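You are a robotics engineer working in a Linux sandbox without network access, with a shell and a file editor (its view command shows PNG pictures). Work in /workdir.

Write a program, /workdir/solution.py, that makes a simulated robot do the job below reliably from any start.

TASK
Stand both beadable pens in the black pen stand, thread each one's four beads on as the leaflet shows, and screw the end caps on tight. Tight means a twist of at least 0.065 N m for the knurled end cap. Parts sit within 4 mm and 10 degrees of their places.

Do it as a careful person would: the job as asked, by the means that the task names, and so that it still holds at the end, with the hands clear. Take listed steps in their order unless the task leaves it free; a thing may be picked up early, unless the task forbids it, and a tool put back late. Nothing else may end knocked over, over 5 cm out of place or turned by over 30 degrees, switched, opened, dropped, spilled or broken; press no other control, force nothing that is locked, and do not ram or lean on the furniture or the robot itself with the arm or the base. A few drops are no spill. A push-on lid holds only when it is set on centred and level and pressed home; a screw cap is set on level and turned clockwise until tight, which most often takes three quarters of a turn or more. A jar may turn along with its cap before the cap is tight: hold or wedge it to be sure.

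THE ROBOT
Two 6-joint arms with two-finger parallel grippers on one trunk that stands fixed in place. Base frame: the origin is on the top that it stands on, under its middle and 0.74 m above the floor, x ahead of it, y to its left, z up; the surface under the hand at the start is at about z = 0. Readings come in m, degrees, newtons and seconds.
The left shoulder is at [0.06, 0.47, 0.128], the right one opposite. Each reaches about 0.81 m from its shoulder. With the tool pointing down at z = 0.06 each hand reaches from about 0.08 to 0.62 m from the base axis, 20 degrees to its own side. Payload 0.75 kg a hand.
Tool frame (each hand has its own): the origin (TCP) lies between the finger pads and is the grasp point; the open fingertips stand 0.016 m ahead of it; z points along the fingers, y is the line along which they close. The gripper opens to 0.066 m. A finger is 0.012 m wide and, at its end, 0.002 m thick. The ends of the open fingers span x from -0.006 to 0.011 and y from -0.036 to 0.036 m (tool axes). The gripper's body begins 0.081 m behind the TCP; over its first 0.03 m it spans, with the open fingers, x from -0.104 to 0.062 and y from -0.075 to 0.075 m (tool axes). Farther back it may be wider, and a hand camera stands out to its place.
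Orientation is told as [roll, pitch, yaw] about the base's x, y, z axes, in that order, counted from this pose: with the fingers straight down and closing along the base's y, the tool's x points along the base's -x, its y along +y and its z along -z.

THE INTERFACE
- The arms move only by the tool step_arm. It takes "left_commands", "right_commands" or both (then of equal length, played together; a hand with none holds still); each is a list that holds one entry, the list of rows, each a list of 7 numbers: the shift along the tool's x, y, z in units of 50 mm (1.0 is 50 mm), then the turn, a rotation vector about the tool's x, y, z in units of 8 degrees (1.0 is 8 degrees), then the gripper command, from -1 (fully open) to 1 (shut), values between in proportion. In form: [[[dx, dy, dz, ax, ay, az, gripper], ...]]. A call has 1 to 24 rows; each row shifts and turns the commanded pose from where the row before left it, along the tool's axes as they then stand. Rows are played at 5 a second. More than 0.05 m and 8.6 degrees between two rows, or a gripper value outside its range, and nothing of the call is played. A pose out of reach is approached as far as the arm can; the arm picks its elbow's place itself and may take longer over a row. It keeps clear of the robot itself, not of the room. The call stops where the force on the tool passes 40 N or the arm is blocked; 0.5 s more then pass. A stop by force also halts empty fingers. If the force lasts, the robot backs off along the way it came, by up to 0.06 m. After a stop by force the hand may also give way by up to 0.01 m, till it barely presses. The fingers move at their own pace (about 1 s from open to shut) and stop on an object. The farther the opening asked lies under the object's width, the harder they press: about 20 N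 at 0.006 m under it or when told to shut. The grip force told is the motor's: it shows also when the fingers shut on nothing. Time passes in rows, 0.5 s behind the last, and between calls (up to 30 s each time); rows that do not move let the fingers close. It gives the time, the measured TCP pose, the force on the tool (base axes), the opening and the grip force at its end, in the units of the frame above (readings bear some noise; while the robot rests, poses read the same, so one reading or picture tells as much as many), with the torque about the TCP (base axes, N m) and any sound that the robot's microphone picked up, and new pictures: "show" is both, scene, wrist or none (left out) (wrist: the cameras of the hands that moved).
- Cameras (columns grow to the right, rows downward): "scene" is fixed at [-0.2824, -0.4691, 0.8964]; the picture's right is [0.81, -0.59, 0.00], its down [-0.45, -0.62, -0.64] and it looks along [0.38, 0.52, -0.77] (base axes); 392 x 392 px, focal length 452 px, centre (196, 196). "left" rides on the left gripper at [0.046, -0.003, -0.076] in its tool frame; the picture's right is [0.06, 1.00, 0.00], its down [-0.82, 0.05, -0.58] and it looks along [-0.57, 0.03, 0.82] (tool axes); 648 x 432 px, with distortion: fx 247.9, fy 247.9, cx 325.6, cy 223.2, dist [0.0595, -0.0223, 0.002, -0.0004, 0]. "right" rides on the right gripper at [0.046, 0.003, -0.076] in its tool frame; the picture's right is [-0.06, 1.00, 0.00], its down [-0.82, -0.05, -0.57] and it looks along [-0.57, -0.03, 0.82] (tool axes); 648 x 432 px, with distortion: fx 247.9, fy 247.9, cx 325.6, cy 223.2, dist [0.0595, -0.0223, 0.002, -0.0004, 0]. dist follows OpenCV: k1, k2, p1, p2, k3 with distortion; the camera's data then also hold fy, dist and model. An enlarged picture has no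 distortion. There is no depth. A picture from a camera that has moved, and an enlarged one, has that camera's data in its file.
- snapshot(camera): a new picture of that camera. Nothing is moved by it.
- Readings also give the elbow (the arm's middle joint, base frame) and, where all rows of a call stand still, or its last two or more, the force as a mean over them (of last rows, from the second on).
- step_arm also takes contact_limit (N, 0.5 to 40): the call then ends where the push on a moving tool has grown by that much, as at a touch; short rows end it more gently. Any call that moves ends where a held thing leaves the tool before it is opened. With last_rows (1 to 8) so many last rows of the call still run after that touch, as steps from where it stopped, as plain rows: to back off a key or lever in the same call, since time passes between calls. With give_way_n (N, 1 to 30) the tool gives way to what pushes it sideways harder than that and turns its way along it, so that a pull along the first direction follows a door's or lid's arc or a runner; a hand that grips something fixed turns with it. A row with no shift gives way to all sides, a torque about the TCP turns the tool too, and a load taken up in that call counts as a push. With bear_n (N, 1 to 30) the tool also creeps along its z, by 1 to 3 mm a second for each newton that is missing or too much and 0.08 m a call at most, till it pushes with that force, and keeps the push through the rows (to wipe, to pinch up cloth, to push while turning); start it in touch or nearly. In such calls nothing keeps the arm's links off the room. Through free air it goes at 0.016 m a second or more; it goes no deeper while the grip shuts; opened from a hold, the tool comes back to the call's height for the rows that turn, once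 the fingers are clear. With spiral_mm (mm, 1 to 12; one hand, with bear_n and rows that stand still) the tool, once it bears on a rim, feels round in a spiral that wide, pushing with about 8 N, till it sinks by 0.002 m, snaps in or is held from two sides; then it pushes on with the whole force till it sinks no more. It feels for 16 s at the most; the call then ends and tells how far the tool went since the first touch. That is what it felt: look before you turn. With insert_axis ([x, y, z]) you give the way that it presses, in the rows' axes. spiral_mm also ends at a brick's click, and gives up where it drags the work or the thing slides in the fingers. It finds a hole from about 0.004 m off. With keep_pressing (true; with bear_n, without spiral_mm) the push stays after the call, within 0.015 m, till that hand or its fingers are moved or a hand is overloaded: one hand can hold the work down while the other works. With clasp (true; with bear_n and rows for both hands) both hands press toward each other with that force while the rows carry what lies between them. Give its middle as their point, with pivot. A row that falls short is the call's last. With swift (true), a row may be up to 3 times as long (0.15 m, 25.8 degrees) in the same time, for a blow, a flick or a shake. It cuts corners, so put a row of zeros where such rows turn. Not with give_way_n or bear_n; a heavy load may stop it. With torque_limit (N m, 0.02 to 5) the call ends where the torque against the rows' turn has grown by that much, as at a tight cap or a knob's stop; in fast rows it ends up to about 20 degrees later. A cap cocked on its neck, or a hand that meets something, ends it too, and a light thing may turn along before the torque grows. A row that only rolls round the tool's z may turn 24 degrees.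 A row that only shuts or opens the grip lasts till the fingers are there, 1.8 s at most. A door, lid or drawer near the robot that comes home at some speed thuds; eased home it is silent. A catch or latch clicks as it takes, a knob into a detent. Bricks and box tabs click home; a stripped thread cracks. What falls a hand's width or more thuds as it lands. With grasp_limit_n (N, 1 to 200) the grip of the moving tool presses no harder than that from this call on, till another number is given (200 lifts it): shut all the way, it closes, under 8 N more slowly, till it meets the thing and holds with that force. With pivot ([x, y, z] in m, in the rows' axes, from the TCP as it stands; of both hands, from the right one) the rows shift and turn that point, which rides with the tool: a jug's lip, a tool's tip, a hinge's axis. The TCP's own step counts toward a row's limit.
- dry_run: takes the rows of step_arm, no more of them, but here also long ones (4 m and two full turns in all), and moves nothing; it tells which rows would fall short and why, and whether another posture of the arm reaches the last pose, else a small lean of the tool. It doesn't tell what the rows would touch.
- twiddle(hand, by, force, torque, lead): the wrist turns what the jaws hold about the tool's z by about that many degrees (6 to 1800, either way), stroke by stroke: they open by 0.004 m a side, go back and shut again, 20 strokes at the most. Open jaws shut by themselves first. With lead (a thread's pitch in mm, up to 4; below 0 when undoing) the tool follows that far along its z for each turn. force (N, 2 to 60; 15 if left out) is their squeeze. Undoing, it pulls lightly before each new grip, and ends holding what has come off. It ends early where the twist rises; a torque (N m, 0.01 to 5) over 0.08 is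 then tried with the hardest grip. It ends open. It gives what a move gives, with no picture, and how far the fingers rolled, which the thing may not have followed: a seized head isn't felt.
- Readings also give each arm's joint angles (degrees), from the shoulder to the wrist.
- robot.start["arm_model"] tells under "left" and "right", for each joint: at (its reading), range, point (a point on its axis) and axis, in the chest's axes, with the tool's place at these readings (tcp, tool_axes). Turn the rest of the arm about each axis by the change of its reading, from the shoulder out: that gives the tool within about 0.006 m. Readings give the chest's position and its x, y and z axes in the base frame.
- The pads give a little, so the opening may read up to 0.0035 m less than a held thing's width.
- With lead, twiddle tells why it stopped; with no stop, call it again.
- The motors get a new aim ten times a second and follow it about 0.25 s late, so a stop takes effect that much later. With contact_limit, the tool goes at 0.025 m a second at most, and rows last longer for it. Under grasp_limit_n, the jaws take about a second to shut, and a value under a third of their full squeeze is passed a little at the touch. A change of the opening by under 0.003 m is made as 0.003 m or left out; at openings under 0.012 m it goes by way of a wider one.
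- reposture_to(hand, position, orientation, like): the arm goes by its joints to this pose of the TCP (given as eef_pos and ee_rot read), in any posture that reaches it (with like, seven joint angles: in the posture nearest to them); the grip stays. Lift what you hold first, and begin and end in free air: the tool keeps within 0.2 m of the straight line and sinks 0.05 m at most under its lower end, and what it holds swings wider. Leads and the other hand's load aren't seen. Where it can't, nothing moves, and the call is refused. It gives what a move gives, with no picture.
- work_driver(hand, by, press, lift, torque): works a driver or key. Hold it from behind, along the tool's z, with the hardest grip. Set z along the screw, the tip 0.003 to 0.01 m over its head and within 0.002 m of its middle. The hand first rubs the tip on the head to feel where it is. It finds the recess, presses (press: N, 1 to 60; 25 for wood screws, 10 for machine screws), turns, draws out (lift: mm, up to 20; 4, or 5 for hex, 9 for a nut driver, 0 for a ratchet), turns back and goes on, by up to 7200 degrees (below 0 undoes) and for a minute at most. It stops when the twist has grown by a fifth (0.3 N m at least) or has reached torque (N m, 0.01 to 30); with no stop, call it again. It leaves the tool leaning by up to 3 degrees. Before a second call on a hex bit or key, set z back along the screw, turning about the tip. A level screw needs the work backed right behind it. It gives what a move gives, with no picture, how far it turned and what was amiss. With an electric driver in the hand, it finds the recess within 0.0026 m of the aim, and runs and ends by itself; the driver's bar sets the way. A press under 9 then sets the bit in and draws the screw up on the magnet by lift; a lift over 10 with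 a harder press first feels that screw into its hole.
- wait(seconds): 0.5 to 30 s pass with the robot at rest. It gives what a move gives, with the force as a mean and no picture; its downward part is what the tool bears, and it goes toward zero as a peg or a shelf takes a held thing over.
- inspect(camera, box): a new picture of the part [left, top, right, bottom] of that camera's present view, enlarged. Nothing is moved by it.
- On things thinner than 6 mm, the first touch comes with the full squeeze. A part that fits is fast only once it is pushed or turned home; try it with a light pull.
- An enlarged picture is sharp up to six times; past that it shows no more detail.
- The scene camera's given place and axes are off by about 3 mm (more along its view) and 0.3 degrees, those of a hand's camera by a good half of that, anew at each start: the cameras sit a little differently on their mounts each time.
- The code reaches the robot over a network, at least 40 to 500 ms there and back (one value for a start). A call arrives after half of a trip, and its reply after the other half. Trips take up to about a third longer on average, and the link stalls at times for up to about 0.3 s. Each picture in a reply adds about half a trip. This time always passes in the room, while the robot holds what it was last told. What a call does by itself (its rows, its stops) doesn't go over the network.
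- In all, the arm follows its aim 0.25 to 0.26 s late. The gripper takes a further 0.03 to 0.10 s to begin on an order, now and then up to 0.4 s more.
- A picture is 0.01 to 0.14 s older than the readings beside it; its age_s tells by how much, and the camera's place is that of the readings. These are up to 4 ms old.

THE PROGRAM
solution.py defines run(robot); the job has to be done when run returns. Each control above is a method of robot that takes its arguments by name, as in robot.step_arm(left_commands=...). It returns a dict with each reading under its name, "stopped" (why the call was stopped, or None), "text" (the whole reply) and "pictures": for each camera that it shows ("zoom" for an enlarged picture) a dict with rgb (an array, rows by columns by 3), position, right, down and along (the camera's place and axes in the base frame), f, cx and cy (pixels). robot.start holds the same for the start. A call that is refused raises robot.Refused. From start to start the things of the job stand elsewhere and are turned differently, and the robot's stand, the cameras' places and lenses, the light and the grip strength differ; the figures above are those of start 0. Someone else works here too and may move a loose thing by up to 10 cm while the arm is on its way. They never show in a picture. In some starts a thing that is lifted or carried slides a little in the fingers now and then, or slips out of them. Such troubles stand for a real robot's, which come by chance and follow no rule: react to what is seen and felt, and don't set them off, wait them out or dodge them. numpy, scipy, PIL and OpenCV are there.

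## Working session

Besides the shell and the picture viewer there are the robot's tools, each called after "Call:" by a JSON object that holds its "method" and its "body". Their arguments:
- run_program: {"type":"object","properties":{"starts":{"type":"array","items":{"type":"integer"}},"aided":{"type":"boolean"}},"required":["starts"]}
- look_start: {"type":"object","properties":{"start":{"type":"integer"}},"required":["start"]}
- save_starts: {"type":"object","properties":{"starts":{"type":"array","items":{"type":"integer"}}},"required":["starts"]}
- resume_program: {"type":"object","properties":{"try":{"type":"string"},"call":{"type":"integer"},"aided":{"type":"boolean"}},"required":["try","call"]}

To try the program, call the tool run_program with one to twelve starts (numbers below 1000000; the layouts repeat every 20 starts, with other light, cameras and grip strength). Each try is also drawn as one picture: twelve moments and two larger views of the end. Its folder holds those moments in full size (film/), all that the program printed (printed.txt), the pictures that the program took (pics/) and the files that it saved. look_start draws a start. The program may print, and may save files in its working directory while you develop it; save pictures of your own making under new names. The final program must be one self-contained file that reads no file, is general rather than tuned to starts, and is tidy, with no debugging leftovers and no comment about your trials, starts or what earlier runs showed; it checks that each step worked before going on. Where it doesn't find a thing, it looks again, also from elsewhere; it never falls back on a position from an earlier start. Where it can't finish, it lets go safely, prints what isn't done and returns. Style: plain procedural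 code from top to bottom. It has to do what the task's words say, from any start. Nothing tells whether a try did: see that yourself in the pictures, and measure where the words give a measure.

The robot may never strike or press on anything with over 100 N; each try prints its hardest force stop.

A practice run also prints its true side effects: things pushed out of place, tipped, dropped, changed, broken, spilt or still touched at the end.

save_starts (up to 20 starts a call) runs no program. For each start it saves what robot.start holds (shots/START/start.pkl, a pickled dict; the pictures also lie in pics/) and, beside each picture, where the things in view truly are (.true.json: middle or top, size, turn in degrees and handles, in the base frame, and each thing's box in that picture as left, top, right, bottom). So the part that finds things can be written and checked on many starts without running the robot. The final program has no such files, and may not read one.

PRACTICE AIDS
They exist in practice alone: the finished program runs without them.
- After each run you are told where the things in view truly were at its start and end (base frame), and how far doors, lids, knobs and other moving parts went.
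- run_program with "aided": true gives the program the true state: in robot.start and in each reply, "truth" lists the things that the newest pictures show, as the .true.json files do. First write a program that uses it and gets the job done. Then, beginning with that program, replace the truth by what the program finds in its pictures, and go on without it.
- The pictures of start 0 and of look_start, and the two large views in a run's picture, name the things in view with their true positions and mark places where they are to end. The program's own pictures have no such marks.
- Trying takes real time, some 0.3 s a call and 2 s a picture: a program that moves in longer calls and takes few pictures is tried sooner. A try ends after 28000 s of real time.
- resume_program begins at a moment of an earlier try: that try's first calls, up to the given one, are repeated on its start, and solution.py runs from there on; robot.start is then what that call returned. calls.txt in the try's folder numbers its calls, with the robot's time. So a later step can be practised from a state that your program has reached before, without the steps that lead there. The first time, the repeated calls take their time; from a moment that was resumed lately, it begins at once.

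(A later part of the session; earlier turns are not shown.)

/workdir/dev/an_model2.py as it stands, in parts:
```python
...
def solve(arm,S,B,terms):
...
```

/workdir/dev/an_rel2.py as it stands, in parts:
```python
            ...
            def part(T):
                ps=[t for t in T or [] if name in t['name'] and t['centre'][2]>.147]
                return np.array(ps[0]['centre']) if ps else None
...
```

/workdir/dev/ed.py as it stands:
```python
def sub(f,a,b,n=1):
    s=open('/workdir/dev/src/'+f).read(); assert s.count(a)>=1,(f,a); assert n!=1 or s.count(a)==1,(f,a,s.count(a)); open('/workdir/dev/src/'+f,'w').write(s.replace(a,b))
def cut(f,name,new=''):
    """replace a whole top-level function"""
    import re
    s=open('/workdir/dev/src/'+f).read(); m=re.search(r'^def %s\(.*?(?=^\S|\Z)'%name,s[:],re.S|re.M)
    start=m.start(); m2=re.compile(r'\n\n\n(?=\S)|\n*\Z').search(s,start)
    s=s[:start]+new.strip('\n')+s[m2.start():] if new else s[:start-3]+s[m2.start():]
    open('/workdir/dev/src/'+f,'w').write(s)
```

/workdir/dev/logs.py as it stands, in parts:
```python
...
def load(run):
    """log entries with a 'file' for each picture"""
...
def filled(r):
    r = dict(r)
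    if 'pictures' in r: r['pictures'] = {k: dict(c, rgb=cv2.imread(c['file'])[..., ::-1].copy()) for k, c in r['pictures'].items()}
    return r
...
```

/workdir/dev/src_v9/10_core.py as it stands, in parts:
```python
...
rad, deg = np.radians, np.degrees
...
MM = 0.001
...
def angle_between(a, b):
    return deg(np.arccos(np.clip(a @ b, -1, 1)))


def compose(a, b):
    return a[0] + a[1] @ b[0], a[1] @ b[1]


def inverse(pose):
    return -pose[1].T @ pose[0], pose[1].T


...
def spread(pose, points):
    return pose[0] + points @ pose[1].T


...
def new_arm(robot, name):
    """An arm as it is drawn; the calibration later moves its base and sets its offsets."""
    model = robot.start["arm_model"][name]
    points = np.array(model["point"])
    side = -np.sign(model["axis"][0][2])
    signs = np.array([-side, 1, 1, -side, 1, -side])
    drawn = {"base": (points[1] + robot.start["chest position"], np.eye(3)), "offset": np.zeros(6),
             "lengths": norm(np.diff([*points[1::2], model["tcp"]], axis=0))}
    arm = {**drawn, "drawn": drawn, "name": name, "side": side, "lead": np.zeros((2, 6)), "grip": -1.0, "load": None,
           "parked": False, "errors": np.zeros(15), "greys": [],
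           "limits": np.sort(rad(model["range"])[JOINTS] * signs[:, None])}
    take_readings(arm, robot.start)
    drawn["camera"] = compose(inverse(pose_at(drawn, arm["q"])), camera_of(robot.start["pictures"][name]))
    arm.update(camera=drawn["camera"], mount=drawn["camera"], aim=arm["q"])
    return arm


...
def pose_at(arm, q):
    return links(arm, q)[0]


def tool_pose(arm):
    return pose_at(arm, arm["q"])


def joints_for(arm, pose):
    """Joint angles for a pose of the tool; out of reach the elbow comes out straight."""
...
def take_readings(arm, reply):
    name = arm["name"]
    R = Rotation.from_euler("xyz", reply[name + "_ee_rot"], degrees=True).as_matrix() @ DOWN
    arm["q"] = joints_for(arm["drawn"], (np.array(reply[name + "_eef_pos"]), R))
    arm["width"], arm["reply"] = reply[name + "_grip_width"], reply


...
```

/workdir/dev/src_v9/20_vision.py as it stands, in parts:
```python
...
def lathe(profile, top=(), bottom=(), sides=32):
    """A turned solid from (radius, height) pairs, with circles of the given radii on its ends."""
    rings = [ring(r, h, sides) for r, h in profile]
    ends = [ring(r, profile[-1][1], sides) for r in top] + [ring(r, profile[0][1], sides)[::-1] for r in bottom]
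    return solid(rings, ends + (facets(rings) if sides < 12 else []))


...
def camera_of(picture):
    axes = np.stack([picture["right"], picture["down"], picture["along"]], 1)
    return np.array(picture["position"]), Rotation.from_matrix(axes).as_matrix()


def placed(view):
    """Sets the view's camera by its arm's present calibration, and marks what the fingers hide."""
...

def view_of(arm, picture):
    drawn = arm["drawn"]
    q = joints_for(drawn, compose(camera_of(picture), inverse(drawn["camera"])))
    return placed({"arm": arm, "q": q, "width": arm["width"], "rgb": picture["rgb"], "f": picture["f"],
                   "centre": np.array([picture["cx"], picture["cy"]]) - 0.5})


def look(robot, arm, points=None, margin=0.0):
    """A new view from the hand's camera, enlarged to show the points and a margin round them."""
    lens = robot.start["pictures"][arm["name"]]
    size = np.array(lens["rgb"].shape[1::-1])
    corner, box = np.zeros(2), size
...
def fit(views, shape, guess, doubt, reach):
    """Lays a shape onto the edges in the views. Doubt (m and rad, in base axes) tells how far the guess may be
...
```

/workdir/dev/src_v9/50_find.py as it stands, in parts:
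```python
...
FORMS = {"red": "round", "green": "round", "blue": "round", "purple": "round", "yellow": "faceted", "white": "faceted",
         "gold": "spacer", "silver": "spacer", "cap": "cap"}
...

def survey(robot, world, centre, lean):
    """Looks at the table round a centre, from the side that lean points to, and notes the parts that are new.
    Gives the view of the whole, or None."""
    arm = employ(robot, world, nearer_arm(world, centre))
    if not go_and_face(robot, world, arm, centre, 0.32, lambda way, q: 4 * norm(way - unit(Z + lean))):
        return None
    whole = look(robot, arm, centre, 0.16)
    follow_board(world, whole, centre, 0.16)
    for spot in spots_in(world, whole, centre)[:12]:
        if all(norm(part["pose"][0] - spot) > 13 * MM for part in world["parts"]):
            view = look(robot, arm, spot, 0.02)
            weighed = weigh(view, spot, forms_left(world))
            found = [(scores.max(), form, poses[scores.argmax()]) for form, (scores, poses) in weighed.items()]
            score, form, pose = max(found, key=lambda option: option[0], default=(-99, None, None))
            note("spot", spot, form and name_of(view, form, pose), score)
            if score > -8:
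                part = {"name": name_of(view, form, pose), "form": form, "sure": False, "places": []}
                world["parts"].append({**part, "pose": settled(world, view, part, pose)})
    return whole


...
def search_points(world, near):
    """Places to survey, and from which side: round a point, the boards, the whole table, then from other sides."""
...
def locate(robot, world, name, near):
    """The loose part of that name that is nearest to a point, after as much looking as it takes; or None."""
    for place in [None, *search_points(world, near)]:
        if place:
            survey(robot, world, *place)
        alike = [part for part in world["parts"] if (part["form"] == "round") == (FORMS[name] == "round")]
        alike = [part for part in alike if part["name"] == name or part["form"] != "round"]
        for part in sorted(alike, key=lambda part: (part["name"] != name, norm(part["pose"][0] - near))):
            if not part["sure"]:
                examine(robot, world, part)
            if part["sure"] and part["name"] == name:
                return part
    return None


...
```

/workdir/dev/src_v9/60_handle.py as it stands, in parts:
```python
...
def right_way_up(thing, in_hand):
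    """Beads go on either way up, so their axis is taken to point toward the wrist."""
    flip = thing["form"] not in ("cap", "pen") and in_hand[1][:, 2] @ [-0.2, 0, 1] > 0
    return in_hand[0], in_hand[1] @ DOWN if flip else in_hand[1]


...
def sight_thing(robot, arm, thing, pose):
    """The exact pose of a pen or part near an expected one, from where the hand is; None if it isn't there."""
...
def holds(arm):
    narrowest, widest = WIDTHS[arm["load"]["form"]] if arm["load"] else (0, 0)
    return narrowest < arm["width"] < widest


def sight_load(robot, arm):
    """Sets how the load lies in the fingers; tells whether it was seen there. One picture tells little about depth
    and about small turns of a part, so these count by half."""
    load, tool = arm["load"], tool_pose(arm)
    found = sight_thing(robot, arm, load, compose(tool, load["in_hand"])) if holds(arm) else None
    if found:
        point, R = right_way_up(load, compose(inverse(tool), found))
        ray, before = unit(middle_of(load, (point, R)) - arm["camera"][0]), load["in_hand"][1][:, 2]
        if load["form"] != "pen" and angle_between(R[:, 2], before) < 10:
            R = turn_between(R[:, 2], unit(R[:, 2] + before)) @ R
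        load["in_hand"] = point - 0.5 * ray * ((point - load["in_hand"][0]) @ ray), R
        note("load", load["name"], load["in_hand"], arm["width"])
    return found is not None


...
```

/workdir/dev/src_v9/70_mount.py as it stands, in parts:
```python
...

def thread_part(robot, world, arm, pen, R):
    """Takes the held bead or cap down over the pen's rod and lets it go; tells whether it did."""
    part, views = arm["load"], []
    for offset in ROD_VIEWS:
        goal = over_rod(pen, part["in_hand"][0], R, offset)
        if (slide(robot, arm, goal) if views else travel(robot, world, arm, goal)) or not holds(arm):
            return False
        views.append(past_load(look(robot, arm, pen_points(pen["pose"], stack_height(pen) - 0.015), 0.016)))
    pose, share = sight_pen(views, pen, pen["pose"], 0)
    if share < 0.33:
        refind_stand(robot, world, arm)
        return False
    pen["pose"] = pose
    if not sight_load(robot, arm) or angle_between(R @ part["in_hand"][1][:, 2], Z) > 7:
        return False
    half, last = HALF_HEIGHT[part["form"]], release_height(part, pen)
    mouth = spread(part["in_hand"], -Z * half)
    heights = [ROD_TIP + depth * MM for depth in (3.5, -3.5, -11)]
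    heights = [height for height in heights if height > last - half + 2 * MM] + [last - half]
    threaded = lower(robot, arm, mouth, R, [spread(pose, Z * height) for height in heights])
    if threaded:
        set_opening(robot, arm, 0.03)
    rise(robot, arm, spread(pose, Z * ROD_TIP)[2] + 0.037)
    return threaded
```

View /workdir/tmp/m.png

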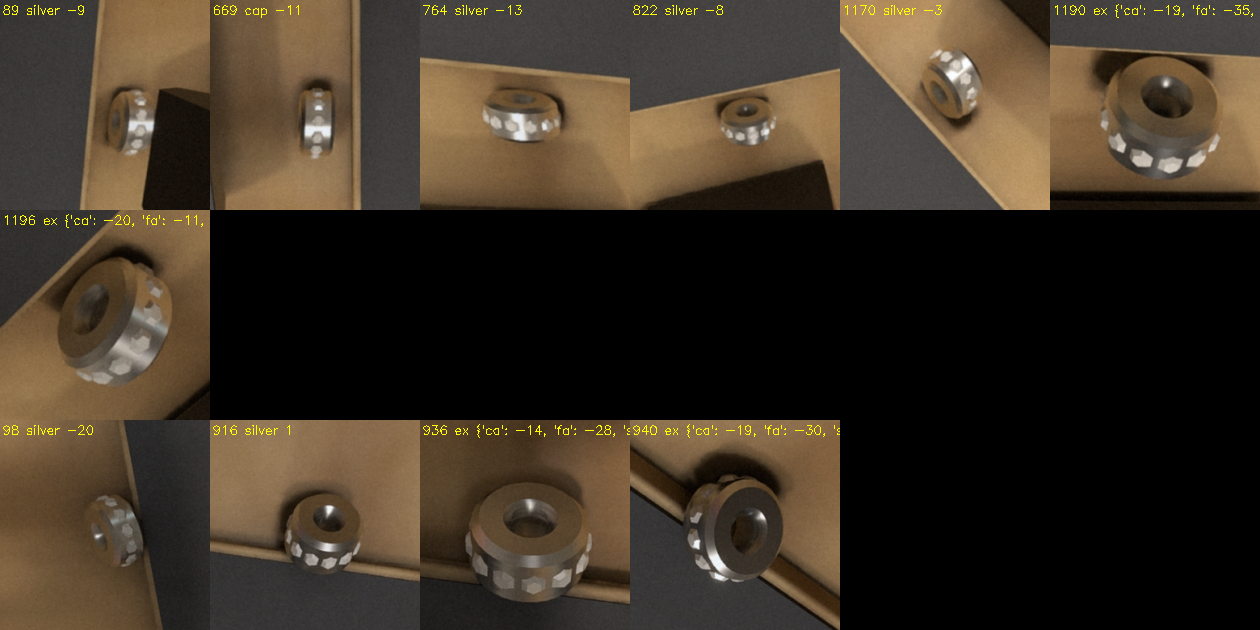

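```bash
cd /workdir/dev; cat > /tmp/e.py <<'EOF'
from ed import *
cut('20_vision.py','view_of','''def view_of(arm, picture):
    """The view of a new picture, whose place also tells where the arm has crept to since its last readings. That place
    is off by a shift that is fixed in base axes, which shows against the readings as the hand turns."""
    drawn, (p, R) = arm["drawn"], camera_of(picture)
    lever = np.eye(3) - R @ arm["first_camera"][1].T
    arm["shift"] = arm["shift"] + lever.T @ np.c_[lever, p - spread(pose_at(drawn, arm["q"]), drawn["camera"][0])]
    p = p - lever @ np.linalg.solve(arm["shift"][:, :3], arm["shift"][:, 3])
    arm["q"] = joints_for(drawn, compose((p, R), inverse(drawn["camera"])))
    return placed({"arm": arm, "q": arm["q"], "width": arm["width"], "rgb": picture["rgb"], "f": picture["f"],
                   "centre": np.array([picture["cx"], picture["cy"]]) - 0.5})
''')
sub('10_core.py','''           "parked": False, "errors": np.zeros(15), "greys": [],
''','''           "parked": False, "errors": np.zeros(15), "greys": [], "shift": 0.05 * np.eye(3, 4),
           "first_camera": camera_of(robot.start["pictures"][name]),
''')
sub('10_core.py','''compose(inverse(pose_at(drawn, arm["q"])), camera_of(robot.start["pictures"][name]))''','''compose(inverse(pose_at(drawn, arm["q"])), arm["first_camera"])''')
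sub('60_handle.py','''    load, tool = arm["load"], tool_pose(arm)
    found = sight_thing(robot, arm, load, compose(tool, load["in_hand"])) if holds(arm) else None
    if found:
        point, R = right_way_up(load, compose(inverse(tool), found))''','''    load = arm["load"]
    found = sight_thing(robot, arm, load, compose(tool_pose(arm), load["in_hand"])) if holds(arm) else None
    if found:
        point, R = right_way_up(load, compose(inverse(tool_pose(arm)), found))''')
sub('50_find.py','''def survey(robot, world, centre, lean):
    """Looks at the table round a centre, from the side that lean points to, and notes the parts that are new.
    Gives the view of the whole, or None."""''','''def survey(robot, world, centre, lean, least=-8):
    """Looks at the table round a centre, from the side that lean points to, and notes the parts that are new and match
    at least so well. Gives the view of the whole, or None."""''')
sub('50_find.py','            if score > -8:','            if score > least:')
sub('50_find.py','''    """The loose part of that name that is nearest to a point, after as much looking as it takes; or None."""
    for place in [None, *search_points(world, near)]:
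        if place:
            survey(robot, world, *place)''','''    """The loose part of that name that is nearest to a point, after as much looking as it takes; or None. Metal that
    mirrors the table shows faintly, so the longer it takes, the fainter a likeness is followed up."""
    for count, place in enumerate([None, *search_points(world, near)]):
        if place:
            survey(robot, world, *place, -8 if FORMS[name] == "round" else max(-7 - 2 * count, -16))''')
sub('70_mount.py','''def thread_part(''','''def held_upright(robot, arm, within):
    """Whether the load shows in the fingers with its axis within so many degrees of upright."""
    return sight_load(robot, arm) and angle_between(tool_pose(arm)[1] @ arm["load"]["in_hand"][1][:, 2], Z) < within


def thread_part(''')
sub('70_mount.py','''    if not sight_load(robot, arm) or angle_between(R @ part["in_hand"][1][:, 2], Z) > 7:
        return False''','''    if not held_upright(robot, arm, 7):
        return False''')
sub('70_mount.py','''    if threaded:
        set_opening''','''    threaded = threaded and (part["form"] != "cap" or held_upright(robot, arm, 16))
    if threaded:
        set_opening''')
sub('70_mount.py','''    """Takes the held bead or cap down over the pen's rod and lets it go; tells whether it did."""''','''    """Takes the held bead or cap down over the pen's rod and lets it go; tells whether it did. A cap that has met the
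    rod with its rim may still get down, by tipping in the fingers."""''')
EOF
PYTHONPATH=. python3 /tmp/e.py; sh build.sh
cat > an_capsize.py <<'EOF'
from lib import *
import os
S=[]
for d in sorted(sum([glob.glob('/workdir/runs/%s_*'%a) for a in sys.argv[1:]],[])):
    run_=os.path.basename(d); L=load(run_)
    for i,e in enumerate(L):
        if e[0]=='state': blob=e[1]
        if e[0]=='note' and e[1][0]=='pen' and e[1][2]==3 and L[i+1][0]=='inspect' and L[i+2][1][:2]==('sight','cap') and L[i+3][1][0]=='load':
            arm=[a for a in pickle.loads(blob)['arms'] if a['name']==L[i+1][1]['camera']][0]
            take_readings(arm,[x[2] for x in L[:i] if x[0]=='step_arm'][-1])
            pic=filled(L[i+1][2])['pictures']['zoom']; dr=arm['drawn']
            v=placed({'arm':arm,'q':joints_for(dr,compose(camera_of(pic),inverse(dr['camera']))),'width':arm['width'],'rgb':pic['rgb'],'f':pic['f'],'centre':np.array([pic['cx'],pic['cy']])-.5})
            ps=[t for t in L[i+1][2].get('truth') or [] if 'cap' in t['name'] and t['centre'][2]>.15]
            if ps: S.append((v,L[i+2][1][3],ps[0]['centre'][2],e[1][4][0][2]-.048))
print(len(S),ps[0]['size'] if ps else '')
for r,h,c,top in ((7,7,.5,6.5),(7.1,7,.5,6.6),(7.15,7,.5,6.6),(7,7,.5,6.7),(7,7,.3,6.7),(7.1,7,.3,6.8),(7,7,.5,0),(7.1,7.1,.5,6.6)):
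    shape=[lathe([(r-c,-h),(r,-h+.6),(r,h-.6),(r-c,h)],(top,)*bool(top),(top,)*bool(top))]; out=[]
    for v,g,z,dz in S:
        p,share,_=fit([v],shape,g,[2*MM]*3+[rad(1)]*3,.8*MM); out.append(((p[0][2]-z-dz)*1000,share))
    out=np.array(out); print(r,h,c,top,'z err %.2f sd %.2f share %.3f'%(out[:,0].mean(),out[:,0].std(),out[:,1].mean()))
EOF
python3 an_capsize.py 042 043 050 2>&1 | tail
```

```text
unused [] lines 2126
85 [0.014, 0.014, 0.014]
7 7 0.5 6.5 z err 0.98 sd 0.95 share 0.787
7.1 7 0.5 6.6 z err 0.18 sd 0.91 share 0.782
7.15 7 0.5 6.6 z err -0.10 sd 0.96 share 0.780
7 7 0.5 6.7 z err 0.50 sd 1.18 share 0.826
7 7 0.3 6.7 z err 0.13 sd 1.08 share 0.825
7.1 7 0.3 6.8 z err -0.69 sd 1.15 share 0.829
7 7 0.5 0 z err 0.79 sd 1.34 share 0.912
7.1 7.1 0.5 6.6 z err -0.17 sd 0.91 share 0.783
```

```bash
cd /workdir/dev; ls; wc -l src/*; grep -n 'SHAPES' src/*.py | head -20
```

```text
an_align.py
an_axerr.py
an_axis.py
an_band.py
an_band2.py
an_band3.py
an_big.py
an_board.py
an_cal.py
an_camoff.py
an_camoff2.py
an_capsize.py
an_col.py
an_col2.py
an_col3.py
an_colset.py
an_creep.py
an_dead.py
an_depth.py
an_dims.py
an_end.py
an_exam.py
an_feas.py
an_fing.py
an_fing2.py
an_fing3.py
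an_foot.py
an_gold.py
an_inhand.py
an_lag.py
an_law.py
an_lead.py
an_lift.py
an_load.py
an_lying.py
an_metal.py
an_miss.py
an_model.py
an_model2.py
an_mover.py
an_near.py
an_neg.py
an_ov.py
an_parts.py
an_pen.py
an_pencol.py
an_pins.py
an_reach.py
an_rel.py
an_rel2.py
an_rod.py
an_self.py
an_show.py
an_slip.py
an_spotpics.py
an_spots.py
an_spots2.py
an_stage.py
an_stuck.py
an_t.py
an_tight.py
an_tmp.py
an_tmp2.py
an_tmp3.py
an_trim.py
an_tw.py
an_tw3.py
an_way.py
an_way2.py
base0.py
base1.py
base2.py
brief.py
build.sh
calib.py
calib2.py
ed.py
exp13.py
exp16.py
exp17.py
exp18.py
exp_free.py
exp_lost.py
exp_pin.py
exp_pin2.py
exp_pin3.py
exp_pin4.py
exp_pin5.py
exp_pin6.py
exp_stuck.py
exp_tw.py
exp_tw2.py
f_drop.py
f_mix.py
final.py
fing.py
harness.py
kin.py
lib.py
lint.py
logs.py
mock.py
mont.py
moves.py
pics.py
plot.py
rb.py
resume.py
show.py
src
src_v1
src_v2
src_v3
src_v4
src_v5
src_v6
src_v7
src_v8
src_v9
tr.sh
   249 src/10_core.py
   354 src/20_vision.py
   260 src/30_plan.py
   128 src/40_calibrate.py
   393 src/50_find.py
   264 src/60_handle.py
   108 src/65_stuck.py
   129 src/70_mount.py
    92 src/75_screw.py
   117 src/80_run.py
  2094 total
src/20_vision.py:43:SHAPES = {
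src/20_vision.py:53:KNURLED = [{**SHAPES["cap"][0], "borders": np.vstack([SHAPES["cap"][0]["borders"], KNURLS])}]
src/20_vision.py:332:    shape = KNURLED if form == "cap" else SHAPES[form]
src/50_find.py:46:    colour = colour_within(view, spread(pose, 0.9 * SHAPES[form][0]["corners"]))
src/50_find.py:57:        return SHAPES[thing["form"]]
src/50_find.py:58:    shape, height = SHAPES["pen"][:2], BARREL_TOP
src/50_find.py:60:        body = SHAPES[part["form"]][0]
src/50_find.py:192:        point, R = fit([view], SHAPES[form], weighed[form][1][best], [2 * MM] * 3 + [0.03] * 3, 0.8 * MM)[0]
```

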